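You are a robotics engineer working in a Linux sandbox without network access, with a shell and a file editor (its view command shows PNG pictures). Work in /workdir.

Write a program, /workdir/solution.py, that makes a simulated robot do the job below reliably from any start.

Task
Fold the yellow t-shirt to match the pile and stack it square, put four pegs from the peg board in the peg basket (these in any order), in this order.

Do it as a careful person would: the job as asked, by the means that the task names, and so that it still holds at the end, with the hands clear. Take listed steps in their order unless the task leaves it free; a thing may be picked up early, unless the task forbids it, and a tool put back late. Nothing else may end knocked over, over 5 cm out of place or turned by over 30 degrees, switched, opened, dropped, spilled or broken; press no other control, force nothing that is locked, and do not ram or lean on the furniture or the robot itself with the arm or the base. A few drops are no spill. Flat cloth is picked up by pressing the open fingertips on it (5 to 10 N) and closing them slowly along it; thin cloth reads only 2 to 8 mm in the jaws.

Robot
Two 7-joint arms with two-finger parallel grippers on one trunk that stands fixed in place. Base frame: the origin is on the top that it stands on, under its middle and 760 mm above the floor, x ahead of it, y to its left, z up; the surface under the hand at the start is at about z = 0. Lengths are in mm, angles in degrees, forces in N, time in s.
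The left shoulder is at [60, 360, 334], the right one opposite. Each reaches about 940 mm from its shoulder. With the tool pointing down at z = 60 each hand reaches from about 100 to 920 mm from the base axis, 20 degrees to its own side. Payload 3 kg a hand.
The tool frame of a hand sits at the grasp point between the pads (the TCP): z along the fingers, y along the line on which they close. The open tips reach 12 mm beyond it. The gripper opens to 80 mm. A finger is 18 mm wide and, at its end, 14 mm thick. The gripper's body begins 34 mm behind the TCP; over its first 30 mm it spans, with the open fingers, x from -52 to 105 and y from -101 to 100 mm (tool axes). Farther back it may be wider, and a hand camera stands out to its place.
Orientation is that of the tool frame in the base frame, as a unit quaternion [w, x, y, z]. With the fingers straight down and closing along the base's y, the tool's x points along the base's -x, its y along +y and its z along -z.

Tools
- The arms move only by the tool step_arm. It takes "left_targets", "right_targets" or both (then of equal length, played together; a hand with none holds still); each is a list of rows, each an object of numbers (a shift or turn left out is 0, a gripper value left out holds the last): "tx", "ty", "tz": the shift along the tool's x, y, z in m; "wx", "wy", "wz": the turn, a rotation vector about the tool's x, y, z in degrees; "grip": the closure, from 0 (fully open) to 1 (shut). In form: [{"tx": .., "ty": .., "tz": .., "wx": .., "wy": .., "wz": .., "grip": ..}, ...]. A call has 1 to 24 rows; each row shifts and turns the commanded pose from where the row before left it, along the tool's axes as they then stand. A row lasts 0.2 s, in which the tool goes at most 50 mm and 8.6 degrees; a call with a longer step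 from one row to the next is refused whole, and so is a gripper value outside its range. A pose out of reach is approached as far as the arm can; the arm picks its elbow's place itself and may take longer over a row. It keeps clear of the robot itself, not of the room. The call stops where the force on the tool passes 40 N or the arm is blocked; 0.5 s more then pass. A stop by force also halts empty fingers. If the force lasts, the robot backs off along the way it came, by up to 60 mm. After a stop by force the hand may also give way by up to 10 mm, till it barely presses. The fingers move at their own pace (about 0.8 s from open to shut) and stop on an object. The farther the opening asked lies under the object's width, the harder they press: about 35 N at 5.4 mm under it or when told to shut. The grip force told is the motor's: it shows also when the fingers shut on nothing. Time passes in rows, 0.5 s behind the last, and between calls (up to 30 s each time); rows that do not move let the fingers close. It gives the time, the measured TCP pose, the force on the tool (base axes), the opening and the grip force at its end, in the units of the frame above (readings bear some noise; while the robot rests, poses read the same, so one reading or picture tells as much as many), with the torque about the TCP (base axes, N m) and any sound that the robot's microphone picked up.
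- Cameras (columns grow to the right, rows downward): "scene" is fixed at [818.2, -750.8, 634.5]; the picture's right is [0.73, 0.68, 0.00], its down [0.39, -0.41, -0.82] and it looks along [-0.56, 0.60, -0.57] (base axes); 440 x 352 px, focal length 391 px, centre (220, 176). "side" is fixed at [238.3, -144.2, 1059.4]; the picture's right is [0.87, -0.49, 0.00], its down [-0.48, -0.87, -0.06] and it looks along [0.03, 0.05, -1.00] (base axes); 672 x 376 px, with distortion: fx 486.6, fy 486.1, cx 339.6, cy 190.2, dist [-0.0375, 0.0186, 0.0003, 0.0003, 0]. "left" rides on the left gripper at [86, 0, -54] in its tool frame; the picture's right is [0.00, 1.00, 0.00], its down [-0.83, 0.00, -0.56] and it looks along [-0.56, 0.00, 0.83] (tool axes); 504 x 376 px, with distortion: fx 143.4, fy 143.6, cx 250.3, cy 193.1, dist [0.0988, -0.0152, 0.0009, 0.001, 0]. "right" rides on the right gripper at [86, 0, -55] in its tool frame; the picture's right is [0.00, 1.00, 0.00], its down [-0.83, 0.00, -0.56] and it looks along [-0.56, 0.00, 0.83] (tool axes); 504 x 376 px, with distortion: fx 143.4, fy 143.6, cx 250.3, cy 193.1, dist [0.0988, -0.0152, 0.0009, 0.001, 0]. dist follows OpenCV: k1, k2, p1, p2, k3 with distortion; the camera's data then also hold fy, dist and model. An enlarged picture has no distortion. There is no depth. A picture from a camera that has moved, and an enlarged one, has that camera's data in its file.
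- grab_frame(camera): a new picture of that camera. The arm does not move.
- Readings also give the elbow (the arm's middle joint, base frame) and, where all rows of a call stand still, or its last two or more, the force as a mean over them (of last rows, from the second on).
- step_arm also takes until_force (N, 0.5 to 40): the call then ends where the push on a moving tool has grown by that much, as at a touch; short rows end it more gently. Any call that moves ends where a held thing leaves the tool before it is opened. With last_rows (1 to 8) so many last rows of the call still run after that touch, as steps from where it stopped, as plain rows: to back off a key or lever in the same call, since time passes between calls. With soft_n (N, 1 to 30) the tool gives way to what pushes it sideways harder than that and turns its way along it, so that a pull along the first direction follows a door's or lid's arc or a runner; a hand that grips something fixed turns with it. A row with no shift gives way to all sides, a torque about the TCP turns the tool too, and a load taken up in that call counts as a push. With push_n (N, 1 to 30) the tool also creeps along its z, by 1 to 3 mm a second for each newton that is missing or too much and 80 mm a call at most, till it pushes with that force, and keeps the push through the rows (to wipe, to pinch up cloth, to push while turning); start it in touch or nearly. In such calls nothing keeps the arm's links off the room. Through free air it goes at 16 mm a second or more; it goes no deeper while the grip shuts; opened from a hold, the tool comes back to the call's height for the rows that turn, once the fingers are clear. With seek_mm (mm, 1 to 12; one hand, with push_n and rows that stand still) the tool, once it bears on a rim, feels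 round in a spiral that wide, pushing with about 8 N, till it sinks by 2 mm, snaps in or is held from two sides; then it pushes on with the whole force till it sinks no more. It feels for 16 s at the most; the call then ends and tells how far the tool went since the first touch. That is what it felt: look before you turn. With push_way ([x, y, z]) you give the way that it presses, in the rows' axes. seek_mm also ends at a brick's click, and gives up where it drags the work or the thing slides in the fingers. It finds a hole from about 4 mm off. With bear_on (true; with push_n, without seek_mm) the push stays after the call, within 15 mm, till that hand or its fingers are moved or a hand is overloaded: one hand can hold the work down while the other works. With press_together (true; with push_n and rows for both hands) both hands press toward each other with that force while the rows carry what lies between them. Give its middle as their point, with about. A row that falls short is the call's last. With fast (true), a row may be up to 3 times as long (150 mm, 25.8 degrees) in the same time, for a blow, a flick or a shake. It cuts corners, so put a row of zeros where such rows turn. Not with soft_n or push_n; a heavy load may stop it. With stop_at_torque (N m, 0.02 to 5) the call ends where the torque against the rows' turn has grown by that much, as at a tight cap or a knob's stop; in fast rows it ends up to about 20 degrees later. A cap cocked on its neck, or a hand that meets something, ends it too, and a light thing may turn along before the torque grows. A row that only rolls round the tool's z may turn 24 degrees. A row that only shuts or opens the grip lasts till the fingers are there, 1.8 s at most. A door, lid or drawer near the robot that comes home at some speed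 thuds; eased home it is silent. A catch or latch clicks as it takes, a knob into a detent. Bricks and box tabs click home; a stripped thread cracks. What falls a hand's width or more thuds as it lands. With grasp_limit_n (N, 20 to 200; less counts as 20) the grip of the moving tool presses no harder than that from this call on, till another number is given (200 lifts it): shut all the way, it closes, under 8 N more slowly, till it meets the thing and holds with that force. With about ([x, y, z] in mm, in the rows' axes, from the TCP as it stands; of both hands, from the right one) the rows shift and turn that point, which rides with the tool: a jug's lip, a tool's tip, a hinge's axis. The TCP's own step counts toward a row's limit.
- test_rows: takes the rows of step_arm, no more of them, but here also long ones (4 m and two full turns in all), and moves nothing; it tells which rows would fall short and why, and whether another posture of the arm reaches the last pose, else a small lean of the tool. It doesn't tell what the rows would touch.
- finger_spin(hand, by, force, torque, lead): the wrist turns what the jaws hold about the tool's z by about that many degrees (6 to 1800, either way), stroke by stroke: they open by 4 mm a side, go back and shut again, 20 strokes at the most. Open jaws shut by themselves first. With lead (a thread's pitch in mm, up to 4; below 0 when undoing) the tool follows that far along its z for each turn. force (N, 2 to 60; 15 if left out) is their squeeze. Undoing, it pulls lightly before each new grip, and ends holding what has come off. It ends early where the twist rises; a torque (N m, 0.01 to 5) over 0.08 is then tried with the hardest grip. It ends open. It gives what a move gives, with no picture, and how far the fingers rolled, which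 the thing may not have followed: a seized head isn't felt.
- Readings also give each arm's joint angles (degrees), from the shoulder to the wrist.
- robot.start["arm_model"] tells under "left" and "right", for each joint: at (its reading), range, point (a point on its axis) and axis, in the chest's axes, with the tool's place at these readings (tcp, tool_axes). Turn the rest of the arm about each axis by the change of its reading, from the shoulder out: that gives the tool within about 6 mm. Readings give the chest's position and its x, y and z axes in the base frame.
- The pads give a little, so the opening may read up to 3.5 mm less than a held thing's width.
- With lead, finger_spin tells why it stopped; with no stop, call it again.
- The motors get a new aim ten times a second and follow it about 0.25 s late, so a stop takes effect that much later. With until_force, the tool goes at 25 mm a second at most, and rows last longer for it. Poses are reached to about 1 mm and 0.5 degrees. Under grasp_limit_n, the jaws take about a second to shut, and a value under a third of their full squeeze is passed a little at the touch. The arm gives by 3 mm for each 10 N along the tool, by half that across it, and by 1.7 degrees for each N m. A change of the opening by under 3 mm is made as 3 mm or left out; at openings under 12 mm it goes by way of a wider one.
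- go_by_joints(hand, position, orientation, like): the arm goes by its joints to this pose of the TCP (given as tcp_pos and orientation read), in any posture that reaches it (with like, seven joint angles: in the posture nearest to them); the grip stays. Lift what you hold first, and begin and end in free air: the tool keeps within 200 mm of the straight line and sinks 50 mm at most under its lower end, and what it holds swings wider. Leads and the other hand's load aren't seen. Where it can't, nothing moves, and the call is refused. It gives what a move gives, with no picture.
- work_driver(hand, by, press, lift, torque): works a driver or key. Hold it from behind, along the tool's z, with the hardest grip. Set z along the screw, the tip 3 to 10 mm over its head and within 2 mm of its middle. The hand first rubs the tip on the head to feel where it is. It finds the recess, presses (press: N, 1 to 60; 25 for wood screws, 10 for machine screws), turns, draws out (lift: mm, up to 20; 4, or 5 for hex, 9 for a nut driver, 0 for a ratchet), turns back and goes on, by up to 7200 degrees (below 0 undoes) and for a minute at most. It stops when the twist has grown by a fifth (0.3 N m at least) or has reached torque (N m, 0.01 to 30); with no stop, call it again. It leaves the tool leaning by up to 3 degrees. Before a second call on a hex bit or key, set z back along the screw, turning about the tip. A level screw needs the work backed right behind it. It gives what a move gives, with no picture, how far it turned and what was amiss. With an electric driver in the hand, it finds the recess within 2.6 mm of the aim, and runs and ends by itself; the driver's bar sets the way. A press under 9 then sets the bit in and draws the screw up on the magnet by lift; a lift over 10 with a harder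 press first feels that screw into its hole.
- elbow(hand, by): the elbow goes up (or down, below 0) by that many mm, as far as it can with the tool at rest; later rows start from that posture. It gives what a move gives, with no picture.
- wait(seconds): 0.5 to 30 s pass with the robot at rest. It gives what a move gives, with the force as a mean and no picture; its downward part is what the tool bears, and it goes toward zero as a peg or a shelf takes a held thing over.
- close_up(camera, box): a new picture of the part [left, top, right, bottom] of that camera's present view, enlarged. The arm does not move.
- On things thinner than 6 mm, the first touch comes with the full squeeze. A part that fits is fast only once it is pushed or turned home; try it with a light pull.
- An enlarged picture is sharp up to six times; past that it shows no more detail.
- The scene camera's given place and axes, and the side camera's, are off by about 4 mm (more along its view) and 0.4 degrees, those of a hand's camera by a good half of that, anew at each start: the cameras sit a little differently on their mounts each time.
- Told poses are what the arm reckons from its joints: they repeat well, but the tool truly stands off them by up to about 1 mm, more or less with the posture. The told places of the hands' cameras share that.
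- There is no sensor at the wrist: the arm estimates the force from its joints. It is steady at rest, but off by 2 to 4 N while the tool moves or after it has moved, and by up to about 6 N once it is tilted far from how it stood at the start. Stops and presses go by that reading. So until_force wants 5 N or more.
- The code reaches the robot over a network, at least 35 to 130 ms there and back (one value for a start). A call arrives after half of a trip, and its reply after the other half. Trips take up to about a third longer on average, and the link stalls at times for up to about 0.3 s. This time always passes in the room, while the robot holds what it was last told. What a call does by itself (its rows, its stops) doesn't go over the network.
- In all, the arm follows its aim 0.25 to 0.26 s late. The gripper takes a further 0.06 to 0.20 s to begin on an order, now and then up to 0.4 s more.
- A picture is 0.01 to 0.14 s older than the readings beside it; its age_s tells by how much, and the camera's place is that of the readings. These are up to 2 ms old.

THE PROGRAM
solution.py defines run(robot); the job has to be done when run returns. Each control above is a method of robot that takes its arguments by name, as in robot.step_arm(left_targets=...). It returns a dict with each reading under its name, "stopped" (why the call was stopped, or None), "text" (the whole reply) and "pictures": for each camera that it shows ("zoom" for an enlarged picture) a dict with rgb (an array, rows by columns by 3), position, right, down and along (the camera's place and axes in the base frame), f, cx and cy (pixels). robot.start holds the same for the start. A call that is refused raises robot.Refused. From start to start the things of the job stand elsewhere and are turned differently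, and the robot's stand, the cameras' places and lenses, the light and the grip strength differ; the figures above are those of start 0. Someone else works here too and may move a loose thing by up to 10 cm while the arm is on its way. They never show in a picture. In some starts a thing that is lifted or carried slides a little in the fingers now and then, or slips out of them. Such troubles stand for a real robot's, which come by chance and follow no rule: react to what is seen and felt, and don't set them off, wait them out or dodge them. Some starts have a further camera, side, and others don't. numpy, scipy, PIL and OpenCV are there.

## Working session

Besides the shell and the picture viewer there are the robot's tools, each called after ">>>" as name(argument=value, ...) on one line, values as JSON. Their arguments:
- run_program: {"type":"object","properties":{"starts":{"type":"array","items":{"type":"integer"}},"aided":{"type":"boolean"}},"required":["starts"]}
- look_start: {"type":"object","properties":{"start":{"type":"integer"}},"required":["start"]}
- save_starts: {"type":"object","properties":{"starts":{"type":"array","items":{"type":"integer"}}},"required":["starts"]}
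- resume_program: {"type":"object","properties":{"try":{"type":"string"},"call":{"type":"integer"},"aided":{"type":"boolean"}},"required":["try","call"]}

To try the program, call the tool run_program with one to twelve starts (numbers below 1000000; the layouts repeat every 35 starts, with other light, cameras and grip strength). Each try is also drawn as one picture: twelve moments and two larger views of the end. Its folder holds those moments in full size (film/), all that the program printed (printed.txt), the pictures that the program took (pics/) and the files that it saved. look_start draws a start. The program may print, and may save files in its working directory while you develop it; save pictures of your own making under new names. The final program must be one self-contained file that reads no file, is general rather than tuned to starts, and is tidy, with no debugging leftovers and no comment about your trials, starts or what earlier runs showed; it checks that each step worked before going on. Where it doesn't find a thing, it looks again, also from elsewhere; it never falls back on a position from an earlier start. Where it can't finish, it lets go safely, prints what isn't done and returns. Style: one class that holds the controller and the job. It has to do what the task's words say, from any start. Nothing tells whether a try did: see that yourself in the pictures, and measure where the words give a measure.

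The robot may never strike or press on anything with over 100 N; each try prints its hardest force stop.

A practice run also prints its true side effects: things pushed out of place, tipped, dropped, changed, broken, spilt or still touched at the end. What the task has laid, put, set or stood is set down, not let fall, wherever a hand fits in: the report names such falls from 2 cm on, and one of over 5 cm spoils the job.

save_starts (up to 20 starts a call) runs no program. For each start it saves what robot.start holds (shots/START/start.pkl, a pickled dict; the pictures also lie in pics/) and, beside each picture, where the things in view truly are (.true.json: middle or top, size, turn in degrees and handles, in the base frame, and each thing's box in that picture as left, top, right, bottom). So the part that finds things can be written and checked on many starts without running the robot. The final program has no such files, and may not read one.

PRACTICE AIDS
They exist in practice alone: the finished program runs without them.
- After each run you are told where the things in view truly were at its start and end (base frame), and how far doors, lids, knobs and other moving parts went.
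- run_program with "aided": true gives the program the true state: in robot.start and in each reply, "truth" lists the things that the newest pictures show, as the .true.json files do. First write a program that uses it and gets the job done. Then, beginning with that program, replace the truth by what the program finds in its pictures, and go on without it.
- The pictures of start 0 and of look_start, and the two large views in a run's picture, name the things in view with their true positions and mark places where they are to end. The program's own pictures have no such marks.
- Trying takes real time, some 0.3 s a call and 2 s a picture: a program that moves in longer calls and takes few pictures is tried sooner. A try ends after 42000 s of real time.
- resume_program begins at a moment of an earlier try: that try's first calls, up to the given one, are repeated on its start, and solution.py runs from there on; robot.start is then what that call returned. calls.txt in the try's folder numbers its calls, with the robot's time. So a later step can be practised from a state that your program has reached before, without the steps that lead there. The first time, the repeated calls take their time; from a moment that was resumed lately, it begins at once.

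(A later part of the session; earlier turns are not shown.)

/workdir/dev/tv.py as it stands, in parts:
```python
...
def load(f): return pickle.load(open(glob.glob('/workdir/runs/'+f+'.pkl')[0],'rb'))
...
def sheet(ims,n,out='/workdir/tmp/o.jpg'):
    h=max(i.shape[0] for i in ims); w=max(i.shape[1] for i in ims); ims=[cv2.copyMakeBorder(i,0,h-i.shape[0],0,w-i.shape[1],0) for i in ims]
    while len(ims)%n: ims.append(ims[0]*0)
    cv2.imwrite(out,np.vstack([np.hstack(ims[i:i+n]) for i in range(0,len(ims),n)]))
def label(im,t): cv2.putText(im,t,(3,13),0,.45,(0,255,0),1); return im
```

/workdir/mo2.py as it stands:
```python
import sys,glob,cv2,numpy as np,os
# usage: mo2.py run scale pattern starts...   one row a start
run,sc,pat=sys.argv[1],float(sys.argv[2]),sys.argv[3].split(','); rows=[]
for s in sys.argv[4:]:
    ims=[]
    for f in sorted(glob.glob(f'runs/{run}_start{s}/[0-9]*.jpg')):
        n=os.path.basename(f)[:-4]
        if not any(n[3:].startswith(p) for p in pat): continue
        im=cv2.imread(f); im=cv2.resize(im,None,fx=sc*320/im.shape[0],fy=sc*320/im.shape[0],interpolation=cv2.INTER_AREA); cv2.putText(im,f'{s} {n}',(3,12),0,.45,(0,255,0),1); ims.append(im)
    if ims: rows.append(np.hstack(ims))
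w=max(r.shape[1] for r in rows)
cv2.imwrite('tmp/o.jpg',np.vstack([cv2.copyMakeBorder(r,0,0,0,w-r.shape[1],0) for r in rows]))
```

View /workdir/start0/pics/000_scene.png

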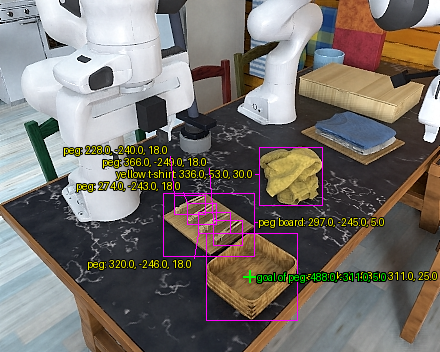

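View /workdir/tmp/o.jpg

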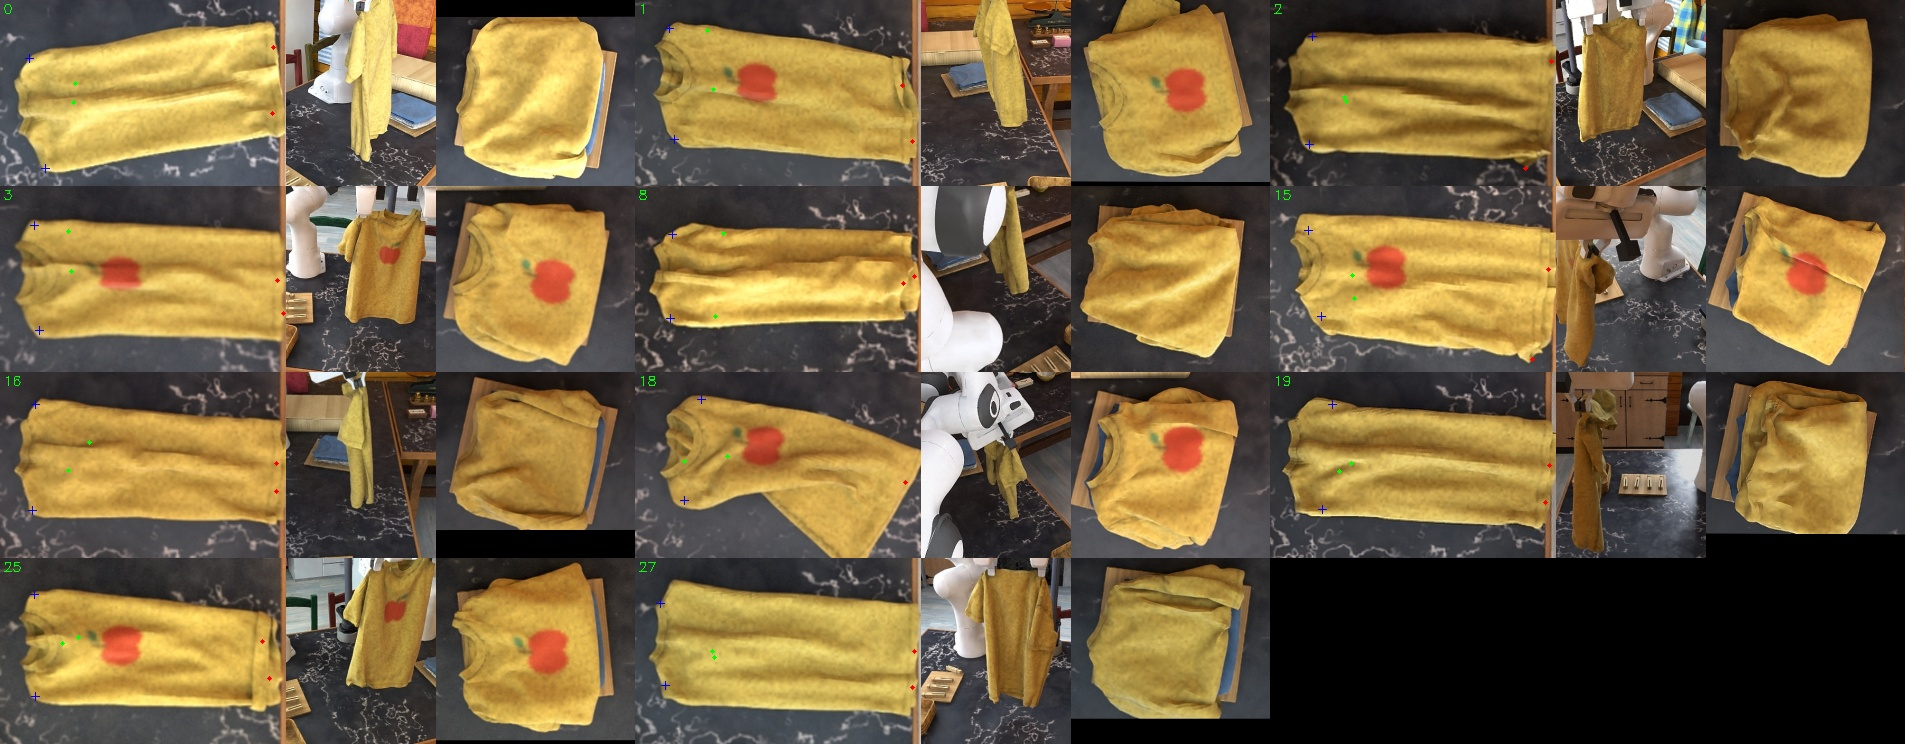

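```bash
cd /workdir; ls runs/009_start27 runs/009_start25; python3 mo2.py 009 0.8 c,end,side,hang,carry,stack,packet 19 24 25 27; cat runs/009_start27/log.txt | tail -60 | cut -c1-260
```

```text
runs/009_start25:
01_survey.jpg
01_survey.pkl
02_c0.jpg
02_c0.pkl
03_c1.jpg
03_c1.pkl
04_c2.jpg
04_c2.pkl
05_c3.jpg
05_c3.pkl
06_c4.jpg
06_c4.pkl
07_end.jpg
07_end.pkl
calls.txt
film
film.png
joints.txt
log.txt
pics
printed.txt
solution.py

runs/009_start27:
01_survey.jpg
01_survey.pkl
02_c0.jpg
02_c0.pkl
03_c1.jpg
03_c1.pkl
04_c2.jpg
04_c2.pkl
05_side.jpg
05_side.pkl
06_side.jpg
06_side.pkl
07_pile.jpg
07_pile.pkl
08_hang.jpg
08_hang.pkl
09_carry.jpg
09_carry.pkl
10_stack.jpg
10_stack.pkl
11_stack.jpg
11_stack.pkl
calls.txt
film
film.png
joints.txt
log.txt
pics
printed.txt
solution.py
[ 601| 22.0] {} 1 L 583 130 70 (0 0 -0) F -1 1 1 w35.9 g0 j28/-2 R 582 -279 69 (0 0 0) F 1 0 -2 w35.6 g0 j23/-2
[ 626| 24.2] {'fast': True} 8 L 342 -83 561 (-2 -0 -1) F -1 -1 -1 w39.8 g0 j6/17 R 399 -399 340 (1 -1 0) F -0 0 -1 w39.5 g0 j-38/-8
    red 1884.0
    truth 03_c1 [[380.0, 87.0, 2.0], [372.0, -176.0, 2.0], [576.0, -307.0, 1.0], [601.0, 115.0, 18.0]] [507.0, -81.0, 3.0] 0.6 47.0
[ 633| 26.4] {'fast': True} 6 L 384 85 142 (0 -2 -2) F -0 -1 0 w29.9 g0 j2/7 R 376 -173 141 (0 -0 -1) F 0 -2 0 w29.6 g0 j-8/11
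[ 651| 27.8] {} 4 L 385 82 23 (0 1 1) F -1 -0 1 w29.9 g0 j22/0 R 377 -173 24 (-1 -0 0) F 0 -1 -1 w29.6 g0 j18/2
[ 712| 30.2] {'push_n': 7} 4 L 385 83 17 (-0 -1 6) F -1 0 7 w1.8 g38 j23/-1 R 377 -173 16 (-0 -0 8) F 2 -1 7 w3.1 g38 j20/1
[ 781| 33.3] {'fast': True} 9 L 588 55 478 (-0 -0 2) F -2 -1 -1 w1.8 g38 j9/5 R 590 -199 476 (-2 -2 4) F 0 2 0 w3.1 g38 j-1/6
[ 823| 35.5] {'until_force': 6} 9 L 588 83 479 (0 15 -1) F -1 -5 1 w1.8 g38 j6/5 R 590 -226 478 (-0 -16 0) F 1 2 -1 w3.1 g38 j-2/4
    taut 308.5
[ 946| 41.0] {'fast': True} 20 L 235 117 24 (-1 -2 2) F 1 0 0 w1.8 g38 j14/-4 R 187 -154 24 (-1 3 2) F -0 -0 1 w3.1 g38 j11/22
[ 969| 42.2] {} 1 L 235 117 24 (0 0 0) F 0 1 0 w29.9 g0 j14/-4 R 187 -154 24 (0 0 0) F -0 -1 0 w30.2 g0 j11/21
[ 986| 45.4] {'fast': True} 8 L 340 -81 561 (-0 -2 -1) F 0 -1 -0 w39.8 g0 j7/28 R 400 -401 340 (0 1 -0) F 1 0 0 w40.0 g0 j-38/-11
    red 3144.0
    flat? 294.6 357.3 418.7 area 139640 red 3144.0
    truth 04_c2 [[223.0, 126.0, 3.0], [171.0, -164.0, 7.0], [505.0, -237.0, 17.0], [560.0, 116.0, 14.0]] [599.0, -136.0, 2.0] 0.9 44.0
[ 994| 48.4] {'fast': True} 7 L 561 116 140 (-2 0 -0) F 0 1 -0 w29.9 g0 j21/9 R 236 115 140 (-2 -1 -1) F -1 -0 1 w30.2 g0 j12/20
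[1005| 49.8] {} 4 L 559 116 24 (0 0 0) F 1 2 0 w29.9 g0 j35/7 R 234 113 25 (-0 0 -1) F 0 0 -0 w30.2 g0 j29/12
[1052| 52.0] {'push_n': 7} 4 R 234 113 15 (-0 0 10) F 0 -1 5 w2.1 g38 j30/12 L 558 116 16 (1 -0 8) F 2 1 6 w2.1 g38 j36/7
[1134| 55.4] {} 14 L 484 -135 28 (1 -0 2) F -2 -1 1 w2.1 g38 j49/3 R 212 41 28 (1 0 2) F -0 -2 -1 w2.1 g38 j27/-13
[1156| 56.4] {} 1 L 484 -134 28 (0 -0 0) F -1 -0 0 w14.3 g0 j49/3 R 212 41 28 (-0 0 0) F 0 -1 -1 w14.0 g0 j27/-13
[1174| 57.3] {} 2 L 474 -168 32 (-0 -0 -0) F 0 0 -2 w14.3 g0 j52/3 R 203 8 32 (0 0 0) F 0 -0 -2 w14.0 g0 j25/-16
[1201| 61.4] {'fast': True} 12 L 338 -81 559 (2 -2 1) F 1 1 0 w40.3 g0 j6/22 R 401 -400 341 (-1 -0 -1) F -0 -0 0 w40.0 g0 j-37/-5
    truth 05_side [[197.0, 41.0, 13.0], [172.0, -161.0, 7.0], [505.0, -236.0, 17.0], [485.0, -148.0, 11.0]] [598.0, -133.0, 2.0] 0.7 44.0
[1209| 63.7] {'fast': True} 7 L 276 -120 384 (-87 -55 -245) F -1 -0 -2 w30.2 g0 j0/25 R 448 -342 254 (62 76 -114) F -1 -2 0 w30.2 g0 j-23/-26
[1212| 65.6] joints left L 189 -175 140 (-0 0 0) F -2 -0 0 w30.2 g0 j17/14
[1217| 67.6] joints right R 511 -266 140 (0 0 -0) F 1 -1 1 w30.2 g0 j5/-10
[1228| 69.0] {} 4 L 188 -175 24 (1 0 -0) F 0 -0 0 w30.2 g0 j33/10 R 511 -267 24 (-0 0 -0) F -0 0 -1 w30.2 g0 j24/-3
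[1362| 75.2] {'push_n': 7} 4 L 189 -176 16 (-0 1 9) F 0 0 6 w2.9 g6 j34/10 R 512 -266 15 (-1 -0 9) F -0 -0 8 w3.1 g9 j26/-3
[1403| 77.0] {} 6 L 219 -73 27 (-0 -1 3) F 0 -1 -0 w2.9 g5 j30/26 R 538 -172 28 (2 0 2) F 2 -2 1 w2.9 g8 j32/-15
[1421| 78.0] {} 1 L 218 -73 27 (0 0 0) F 0 -0 -0 w13.8 g0 j30/26 R 539 -172 28 (-1 0 0) F 2 -1 2 w13.8 g0 j32/-15
[1440| 79.0] {} 2 L 228 -39 31 (0 -0 -0) F -1 -1 -0 w13.8 g0 j28/27 R 548 -138 32 (1 0 -0) F 2 -1 0 w13.8 g0 j34/-13
[1464| 82.5] {'fast': True} 13 L 341 -83 560 (-1 -0 0) F 2 1 -0 w39.8 g0 j-31/86 R 402 -400 339 (-2 0 1) F 1 -0 0 w39.8 g0 j-45/-34
[1474| 86.6] joints left L 340 -83 560 (0 0 -0) F 0 -1 -1 w39.8 g0 j6/3
    strip [385.4, -80.8] -16.2 423.4 196.2
    truth 06_side [[194.0, 37.0, 12.0], [185.0, -71.0, 17.0], [529.0, -145.0, 18.0], [482.0, -157.0, 11.0]] [596.0, -141.0, 2.0] 0.6 50.0
[1483| 89.2] {'fast': True} 5 L 381 289 478 (-1 1 2) F -1 -1 1 w39.8 g0 j-41/-19 R 400 -400 340 (-0 0 0) F 2 -1 0 w39.8 g0 j-45/-34
    pile [391.3, 281.4] -6.5 203.2 171.3 {'name': 'folded blue t-shirt', 'centre': [387.0, 281.0, 41.0], 'size': [189.0, 229.0, 21.0], 'yaw': 83.0, 'tilt': 0, 'foot_top_z': [31.0, 52.0]}
    truth 07_pile [[194.0, 37.0, 12.0], [185.0, -71.0, 17.0], [529.0, -145.0, 18.0], [482.0, -157.0, 11.0]] [596.0, -141.0, 2.0] 0.6 50.0
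[1492| 91.8] {'fast': True} 5 L 340 -81 560 (-0 -2 -0) F 0 -0 -0 w39.8 g0 j6/2 R 400 -399 340 (0 -1 -0) F -0 0 0 w39.8 g0 j-45/-34
[1501| 96.0] {'fast': True} 6 L 579 -57 140 (2 1 0) F -2 0 -0 w39.8 g0 j46/49 R 560 -192 140 (1 -1 0) F -0 1 1 w39.8 g0 j17/-33
[1516| 97.6] {} 4 L 580 -56 29 (0 -0 1) F -1 1 1 w39.8 g0 j64/52 R 561 -194 30 (-0 1 -0) F -1 0 1 w39.8 g0 j32/-22
[1657|103.8] {'push_n': 7} 4 L 580 -56 17 (-0 1 12) F -1 -0 7 w4.7 g12 j65/51 R 561 -194 17 (-1 -0 13) F -1 -0 7 w0.0 g30 j34/-21
    MISSED ['right']
[1708|105.9] {} 1 R 562 -194 18 (-0 0 -1) F 1 0 1 w39.8 g0 j34/-21
[1749|107.8] {} 3 R 560 -194 26 (1 1 4) F 1 1 -0 w40.0 g0 j33/-21
[1807|110.2] {'push_n': 7} 4 R 560 -193 18 (-0 -1 8) F 1 1 5 w4.2 g38 j34/-20
[1893|114.0] {} 12 L 390 -1 486 (-1 0 1) F 0 -0 -2 w4.4 g12 j34/120 R 367 -137 484 (1 -0 3) F -0 0 -0 w3.9 g38 j-34/-16
    truth 08_hang [[349.0, -25.0, 93.0], [340.0, -77.0, 92.0], [360.0, -87.0, 453.0], [360.0, -111.0, 407.0]] [395.0, -77.0, 484.0] 0.1 490.0
[1961|117.8] {} 12 L 313 359 480 (1 1 2) F 1 -2 1 w4.4 g12 j83/148 R 297 222 482 (1 1 0) F 1 0 -1 w3.9 g38 j13/0
    truth 09_carry [[259.0, 343.0, 88.0], [250.0, 274.0, 89.0], [287.0, 271.0, 449.0], [286.0, 247.0, 403.0]] [321.0, 283.0, 480.0] 0.1 485.0
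[2103|123.9] {} 19 L 312 360 94 (-2 0 -0) F 1 1 0 w4.4 g12 j39/91 R 295 225 93 (0 -2 1) F 2 -0 1 w3.9 g38 j33/-11
[2135|125.1] {} 1 L 312 360 94 (0 0 0) F 0 2 0 w36.4 g0 j39/91 R 295 224 93 (0 0 -0) F 2 -0 1 w35.9 g0 j33/-11
[2179|128.6] {'fast': True} 11 L 378 290 479 (2 0 1) F 1 -1 -0 w40.3 g0 j46/151 R 399 -399 343 (1 -1 -3) F -1 0 1 w39.8 g0 j-50/-39
[2193|134.8] joints left L 380 290 480 (-0 0 -0) F 0 -1 -1 w40.3 g0 j-38/0
    stack [363.0, 291.6] -2.0 189.9 182.6 {'name': 'folded blue t-shirt', 'centre': [387.0, 281.0, 41.0], 'size': [189.0, 229.0, 21.0], 'yaw': 83.0, 'tilt': 0, 'foot_top_z': [31.0, 52.0]}
    truth 10_stack [[264.0, 336.0, 46.0], [264.0, 257.0, 58.0], [307.0, 272.0, 75.0], [352.0, 244.0, 74.0]] [290.0, 286.0, 86.0] 0.2 110.0
[2198|136.7] {'fast': True} 5 L 338 -83 561 (2 -0 -1) F 0 0 -0 w40.3 g0 j7/31 R 400 -400 340 (-0 -0 -0) F 0 -1 0 w39.8 g0 j-49/-39
    truth 11_stack [[264.0, 336.0, 46.0], [264.0, 257.0, 58.0], [307.0, 272.0, 75.0], [352.0, 244.0, 74.0]] [290.0, 286.0, 86.0] 0.2 110.0
    {'name': 'yellow t-shirt', 'centre': [361.0, 286.0, 68.0], 'corners': [[265.0, 219.0, 56.0], [455.0, 209.0, 69.0], [460.0, 373.0, 66.0], [263.0, 377.0, 46.0]], 'top_z': 110.0, 'own_corners': [[264.0, 336.0, 46.0], [264.0, 257.0, 58.0], [307.0, 272.0, 75.0]
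```

View /workdir/tmp/o.jpg

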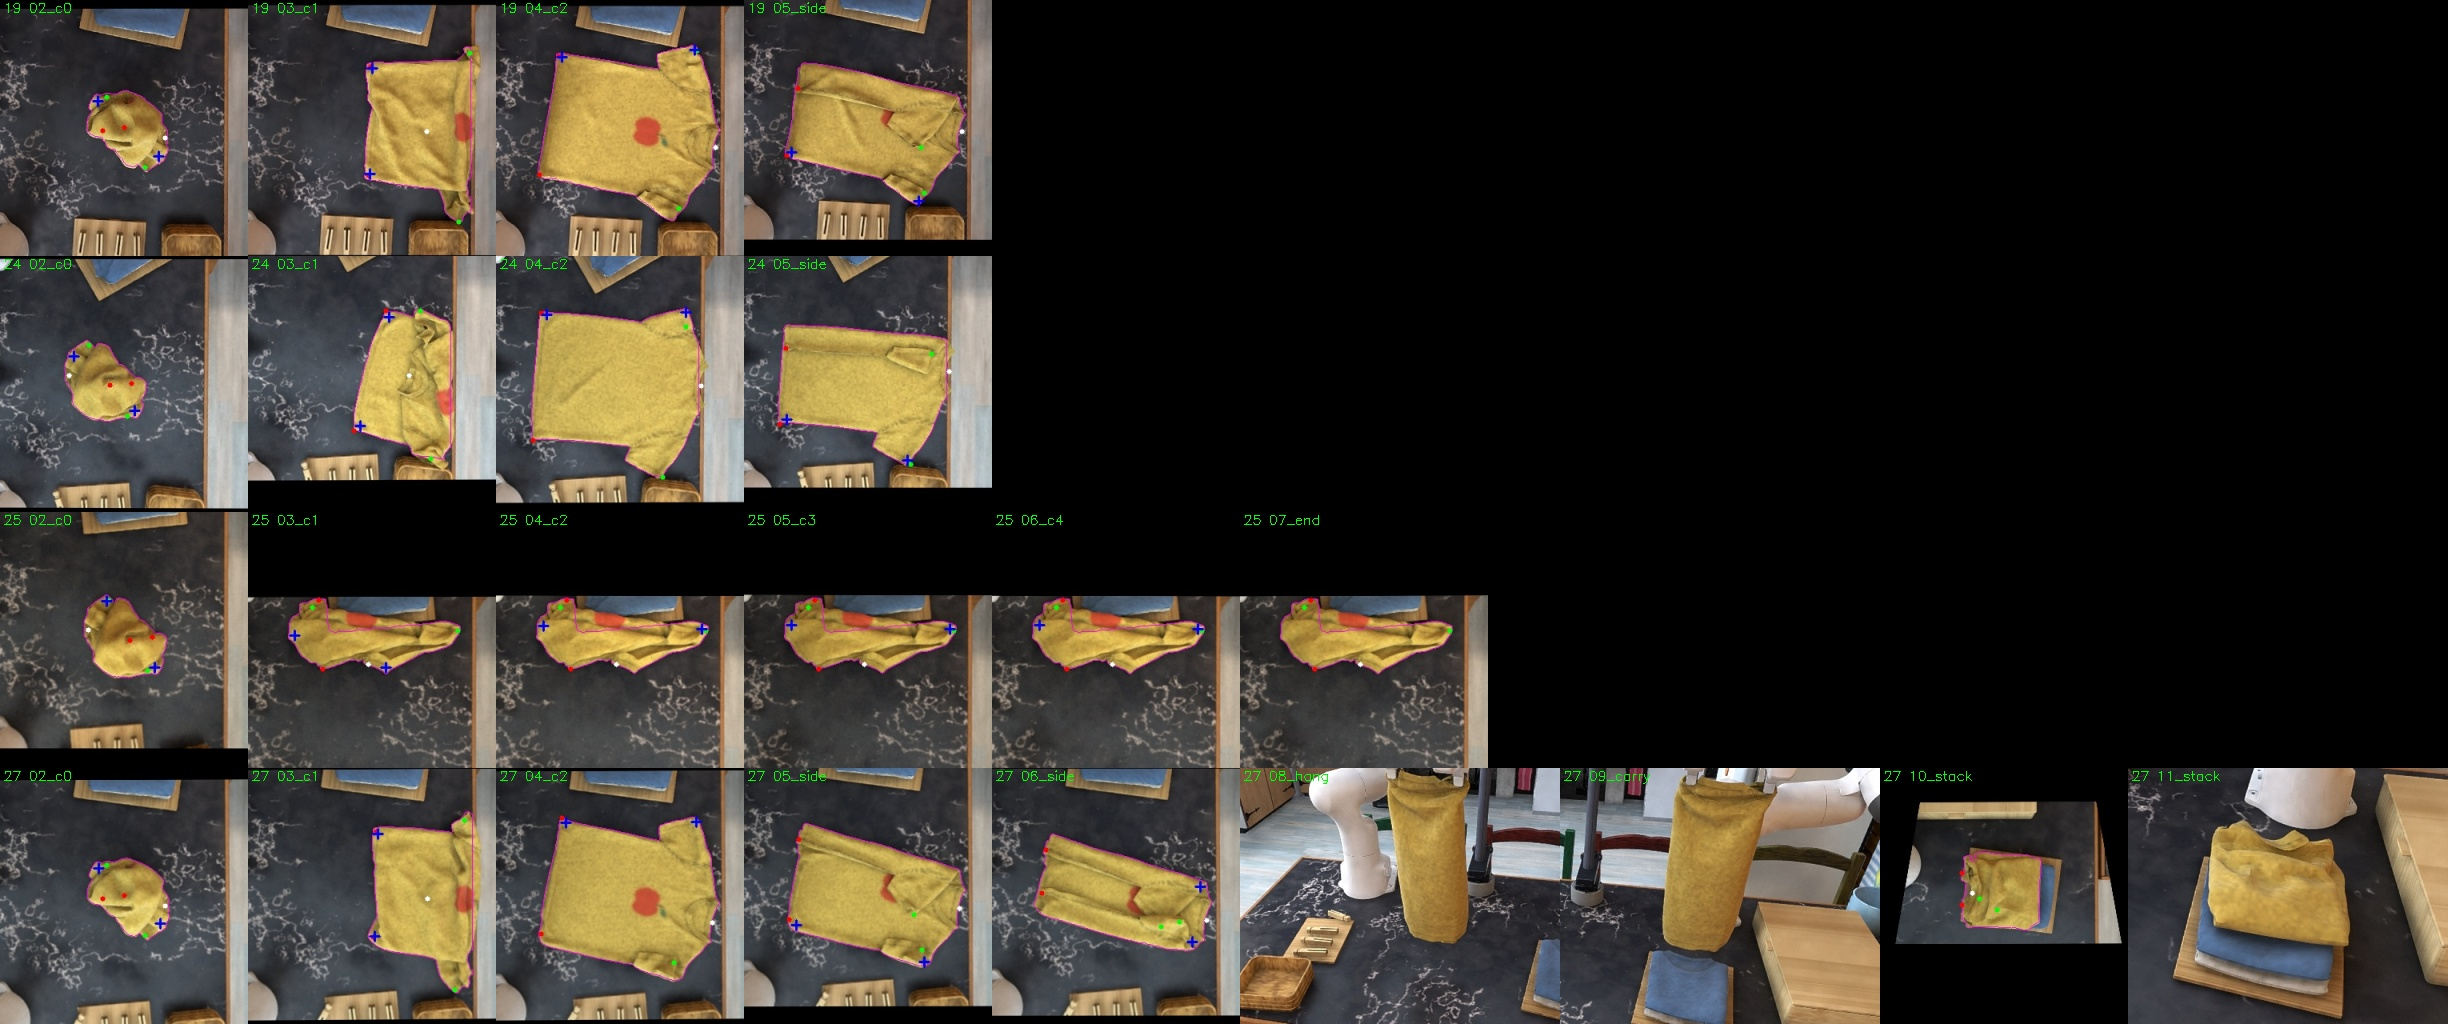

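```bash
cd /workdir; for s in 19 24; do echo == $s; grep -n -B3 -A3 -i "force\b.*N\|passes\|stopp" runs/009_start$s/log.txt | tail -16 | cut -c1-330; tail -5 runs/009_start$s/calls.txt | cut -c1-300; done
python3 - <<'E'
import json,glob,pickle,numpy as np
for s in range(35):
    T={}
    for f in glob.glob(f'shots/{s}/pics/*.true.json'):
        d=json.load(open(f)); d=d if isinstance(d,list) else d.get('things',d)
        for t in d:
            if 'centre' in t: T.setdefault(t['name'],t)
    def rect(t):
        c=np.array(t['centre'][:2]); a=np.radians(t['yaw']); e=np.array([np.cos(a),np.sin(a)]); n=np.array([-e[1],e[0]])
        return np.array([c+i*e*t['size'][0]/2+j*n*t['size'][1]/2 for i,j in((1,1),(1,-1),(-1,-1),(-1,1))])
    if s==0: print({k:(v['size'] if 'size' in v else None) for k,v in T.items()})
    out=[]
    for k in T:
        if 'basket' in k or 'blue' in k or 'board' in k:
            if 'size' not in T[k]: continue
            R=rect(T[k]); R=R[np.argsort(abs(R[:,1]))[:2]]; R=R[np.argsort(R[:,0])]
            out.append((k[:10],R.round().astype(int).tolist()))
    print(s,sorted(out))
E
```

```text
== 19
54-    self.play(tracks, **options)
55-    ~~~~~~~~~^^^^^^^^^^^^^^^^^^^
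56-  File "solution.py", line 207, in play
57:    raise Trouble(stopped)
58:<run_path>.Trouble: stopped in row 4 (right hand): the force on the tool passed its limit at 324 N (the readings are from after the stop); the commanded pose is now the measured one
59-
27 57.2 s step_arm
28 61.1 s step_arm
29 61.1 s close_up
30 63.7 s step_arm
31 64.9 s step_arm
== 24
57-    self.play(tracks, **options)
58-    ~~~~~~~~~^^^^^^^^^^^^^^^^^^^
59-  File "solution.py", line 207, in play
60:    raise Trouble(stopped)
61:<run_path>.Trouble: stopped in row 4 (right hand): the force on the tool passed its limit at 178 N (the readings are from after the stop); the commanded pose is now the measured one
62-
30 63.5 s close_up
31 65.3 s step_arm
32 67.1 s go_by_joints
33 70.0 s go_by_joints
34 71.2 s step_arm
{'yellow t-shirt': None, 'peg': [88.0, 16.0, 16.0], 'peg basket': [150.0, 130.0, 50.0], 'peg board': [140.0, 180.0, 10.0]}
0 [('peg basket', [[424, -235], [554, -237]]), ('peg board', [[212, -169], [392, -181]])]
1 [('peg basket', [[489, -339], [617, -361]]), ('peg board', [[255, -330], [435, -314]])]
2 [('peg basket', [[489, -296], [619, -298]]), ('peg board', [[300, -286], [446, -392]])]
3 [('peg basket', [[485, -300], [613, -320]]), ('peg board', [[234, -297], [410, -260]])]
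4 [('folded blu', [[282, 247], [504, 302]]), ('peg basket', [[433, -289], [562, -302]]), ('peg board', [[215, -224], [393, -249]])]
5 [('peg basket', [[470, -276], [600, -278]]), ('peg board', [[238, -316], [418, -306]])]
6 [('folded blu', [[352, 194], [570, 265]]), ('linen boar', [[340, 182], [587, 262]]), ('peg basket', [[467, -312], [597, -308]]), ('peg board', [[266, -321], [446, -317]])]
7 [('peg basket', [[451, -337], [581, -337]]), ('peg board', [[246, -277], [426, -283]])]
8 [('peg basket', [[463, -312], [591, -290]]), ('peg board', [[250, -315], [430, -321]])]
9 [('peg basket', [[417, -213], [546, -198]]), ('peg board', [[189, -193], [367, -168]])]
10 [('peg basket', [[493, -189], [620, -214]]), ('peg board', [[261, -223], [441, -239]])]
11 [('peg basket', [[486, -327], [616, -334]]), ('peg board', [[246, -351], [423, -317]])]
12 [('peg basket', [[477, -324], [606, -335]]), ('peg board', [[231, -316], [409, -291]])]
13 [('peg basket', [[457, -281], [587, -290]]), ('peg board', [[245, -314], [425, -310]])]
14 [('folded blu', [[277, 202], [505, 178]]), ('peg basket', [[463, -349], [592, -338]]), ('peg board', [[243, -352], [420, -320]])]
15 [('peg basket', [[469, -284], [599, -286]]), ('peg board', [[253, -255], [433, -255]])]
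16 [('peg basket', [[474, -340], [602, -360]]), ('peg board', [[239, -304], [419, -288]])]
17 [('peg basket', [[462, -283], [592, -290]]), ('peg board', [[244, -272], [424, -266]])]
18 [('peg basket', [[472, -311], [602, -313]]), ('peg board', [[260, -289], [439, -310]])]
19 [('peg basket', [[467, -292], [597, -294]]), ('peg board', [[247, -276], [427, -286]])]
20 [('folded blu', [[299, 243], [525, 207]]), ('peg basket', [[485, -279], [615, -283]]), ('peg board', [[263, -314], [443, -308]])]
21 [('peg basket', [[470, -241], [599, -256]]), ('peg board', [[255, -213], [433, -238]])]
22 [('peg basket', [[455, -350], [581, -320]]), ('peg board', [[260, -291], [437, -325]])]
23 [('peg basket', [[474, -344], [604, -335]]), ('peg board', [[268, -310], [442, -354]])]
24 [('peg basket', [[434, -271], [563, -286]]), ('peg board', [[206, -279], [386, -267]])]
25 [('folded blu', [[286, 203], [514, 227]]), ('peg basket', [[459, -354], [586, -327]]), ('peg board', [[238, -294], [418, -278]])]
26 [('peg basket', [[488, -193], [618, -200]]), ('peg board', [[250, -232], [430, -220]])]
27 [('folded blu', [[262, 201], [489, 173]]), ('linen boar', [[244, 197], [501, 161]]), ('peg basket', [[470, -344], [599, -333]]), ('peg board', [[250, -327], [430, -311]])]
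28 [('peg basket', [[468, -335], [598, -326]]), ('peg board', [[271, -317], [444, -367]])]
29 [('folded blu', [[274, 231], [501, 199]]), ('linen boar', [[256, 228], [513, 187]]), ('peg basket', [[481, -346], [611, -350]]), ('peg board', [[224, -320], [397, -270]])]
30 [('folded blu', [[376, 134], [574, 248]]), ('linen boar', [[364, 120], [592, 246]]), ('peg basket', [[468, -353], [598, -346]]), ('peg board', [[235, -302], [409, -258]])]
31 [('peg basket', [[425, -275], [554, -264]]), ('peg board', [[218, -215], [397, -234]])]
32 [('peg basket', [[465, -207], [593, -185]]), ('peg board', [[250, -176], [430, -170]])]
33 [('peg basket', [[472, -340], [601, -353]]), ('peg board', [[230, -333], [408, -305]])]
34 [('peg basket', [[478, -252], [607, -265]]), ('peg board', [[267, -264], [441, -308]])]
```

```bash
cd /workdir; for s in 19 24; do echo == $s; grep -B5 "Traceback" runs/009_start$s/log.txt | cut -c1-420; done; grep -h "lane\|pile" runs/0{07,08,09,10,11}_start*/log.txt | grep lane | sort | uniq | awk '{print $2,$4,$5,$5-$4}' | sort -k4 -n | uniq | head -30; head -5 runs/010_start30/log.txt | cut -c1-200; python3 - <<'E'
import cv2,numpy as np
ims=[cv2.imread(f'/workdir/runs/{r}/01_survey.jpg') for r in ('010_start30','010_start26','010_start9','009_start27','009_start25')]
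cv2.imwrite('/workdir/tmp/o.jpg',np.hstack(ims))
E
```

```text
== 19
[1169| 57.2] {} 2 L 499 -149 30 (0 -0 -0) F 0 0 0 w13.7 g0 j46/4 R 200 -10 32 (0 0 0) F 0 2 -2 w13.8 g0 j16/4
[1198| 61.1] {'fast': True} 13 L 340 -74 560 (0 -3 0) F 1 -0 -1 w39.6 g0 j4/16 R 401 -397 341 (-1 -3 -1) F 0 1 -1 w39.8 g0 j-38/-12
    truth 05_side [[194.0, 7.0, 12.0], [166.0, -161.0, 5.0], [510.0, -254.0, 17.0], [502.0, -139.0, 14.0]] [603.0, -101.0, 2.0] 0.7 28.0
[1205| 63.7] {'fast': True} 6 L 180 -150 140 (-1 -1 0) F 1 -1 -1 w29.6 g0 j14/20 R 496 -276 140 (-1 2 -0) F 1 -1 -1 w29.8 g0 j5/5
[1214| 64.9] {} 4 L 180 -152 64 (-1 1 -40) F 1 0 -1 w29.6 g0 j25/16 R 500 -274 63 (-4 -1 -39) F -1 0 3 w29.6 g0 j17/4
    Traceback (most recent call last):
== 24
    truth 05_side [[148.0, -166.0, 2.0], [163.0, 24.0, 16.0], [528.0, 10.0, 17.0], [477.0, -266.0, 10.0]] [571.0, -34.0, 2.0] 0.8 26.0
[1266| 65.3] {'fast': True} 6 L 261 -89 372 (-95 -66 -232) F 0 -1 1 w30.1 g0 j-6/9 R 434 -327 240 (35 71 -100) F -1 0 -2 w30.0 g0 j-22/29
[1270| 67.1] joints left L 166 -155 140 (0 0 -0) F 1 -1 1 w30.1 g0 j14/14
[1275| 70.0] joints right R 469 -256 140 (-0 0 -0) F 1 0 -1 w30.0 g0 j2/5
[1283| 71.2] {} 4 L 166 -153 60 (0 -1 -36) F 0 -1 -0 w30.1 g0 j25/12 R 470 -256 63 (-1 -0 -39) F -0 -0 2 w30.0 g0 j15/5
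    Traceback (most recent call last):
628.0 -258.0 122.0 380
572.0 -168.0 244.0 412
572.0 -170.0 244.0 414
624.0 -278.0 148.0 426
624.0 -280.0 146.0 426
580.0 -172.0 260.0 432
628.0 -288.0 148.0 436
578.0 -182.0 258.0 440
580.0 -182.0 258.0 440
624.0 -190.0 250.0 440
580.0 -182.0 260.0 442
624.0 -192.0 250.0 442
626.0 -192.0 250.0 442
628.0 -192.0 250.0 442
630.0 -252.0 196.0 448
630.0 -252.0 198.0 450
572.0 -222.0 232.0 454
574.0 -264.0 192.0 456
630.0 -216.0 240.0 456
578.0 -216.0 248.0 464
624.0 -260.0 206.0 466
624.0 -260.0 208.0 468
626.0 -308.0 166.0 474
628.0 -310.0 164.0 474
574.0 -262.0 216.0 478
578.0 -230.0 248.0 478
624.0 -278.0 200.0 478
574.0 -264.0 216.0 480
626.0 -312.0 170.0 482
626.0 -286.0 198.0 484
[   4|  1.9] {'fast': True} 6 L 340 -20 560 (0 -0 0) F -0 1 -1 w40.0 g0 j-5/12 R 400 -400 340 (0 -0 -0) F -2 -0 0 w40.0 g0 j-38/1
    edge 628.0 lane -258.0 122.0
    truth 01_survey [[439.0, -65.0, 2.0], [384.0, -71.0, 1.0], [332.0, 29.0, 1.0], [428.0, -148.0, 1.0]] [281.0, -46.0, 4.0] 0.2 98.0
[  11|  4.3] {'fast': True} 4 L 380 290 482 (-0 0 -2) F 0 2 -1 w40.0 g0 j-39/-9 R 400 -401 340 (0 1 0) F -1 0 0 w40.0 g0 j-37/1
    pile [433.9, 274.5] 29.0 202.1 172.7 {'name': 'folded blue t-shirt', 'centre': [428.0, 273.0, 41.0], 'size': [189.0, 229.0, 21.0], 'yaw': 120.0, 'tilt': 0, 'foot_top_z': [31.0, 52.0]}
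```

View /workdir/tmp/o.jpg

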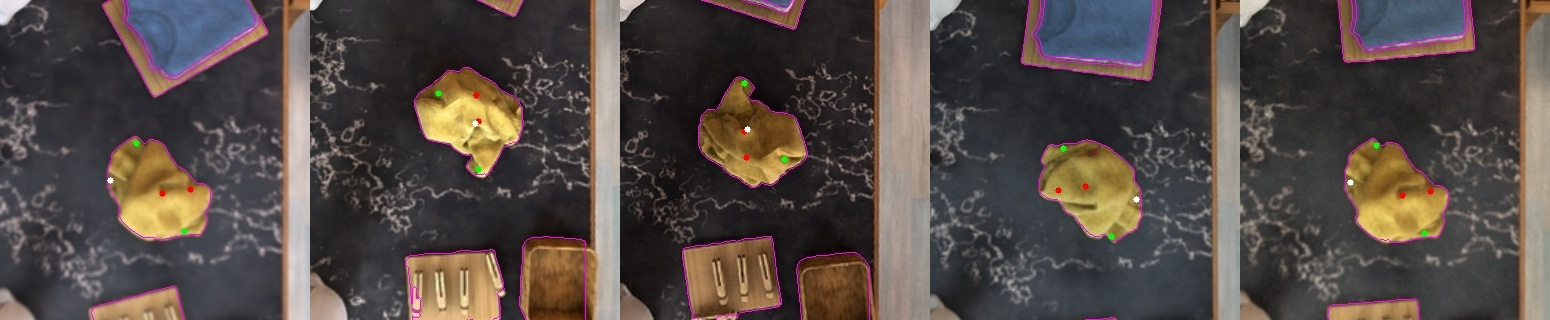

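```bash
cd /workdir; cat > tmp/all.py <<'E'
import sys,glob,pickle,numpy as np,cv2
sys.path[:0]=['/workdir/dev']; from tv import *
F=sorted(f for f in glob.glob('/workdir/runs/0[01][0-9]_start*/*.pkl') if f.split('/')[-1][3:].startswith(('c1','c2','c3','c4','c5','end')) and f.split('/')[-2][:3]>='007')
print(len(F))
ims=[]
for f in F:
    im=cv2.imread(f[:-3]+'jpg'); im=cv2.resize(im,None,fx=.52,fy=.52,interpolation=cv2.INTER_AREA); p=f.split('/'); ims.append(label(im,p[-2][1:3]+'/'+p[-2][9:]+' '+p[-1][3:-4]))
sheet(ims[:72],12); sheet(ims[72:],12,'/workdir/tmp/o2.jpg')
E
python3 tmp/all.py
```

```text
127
```

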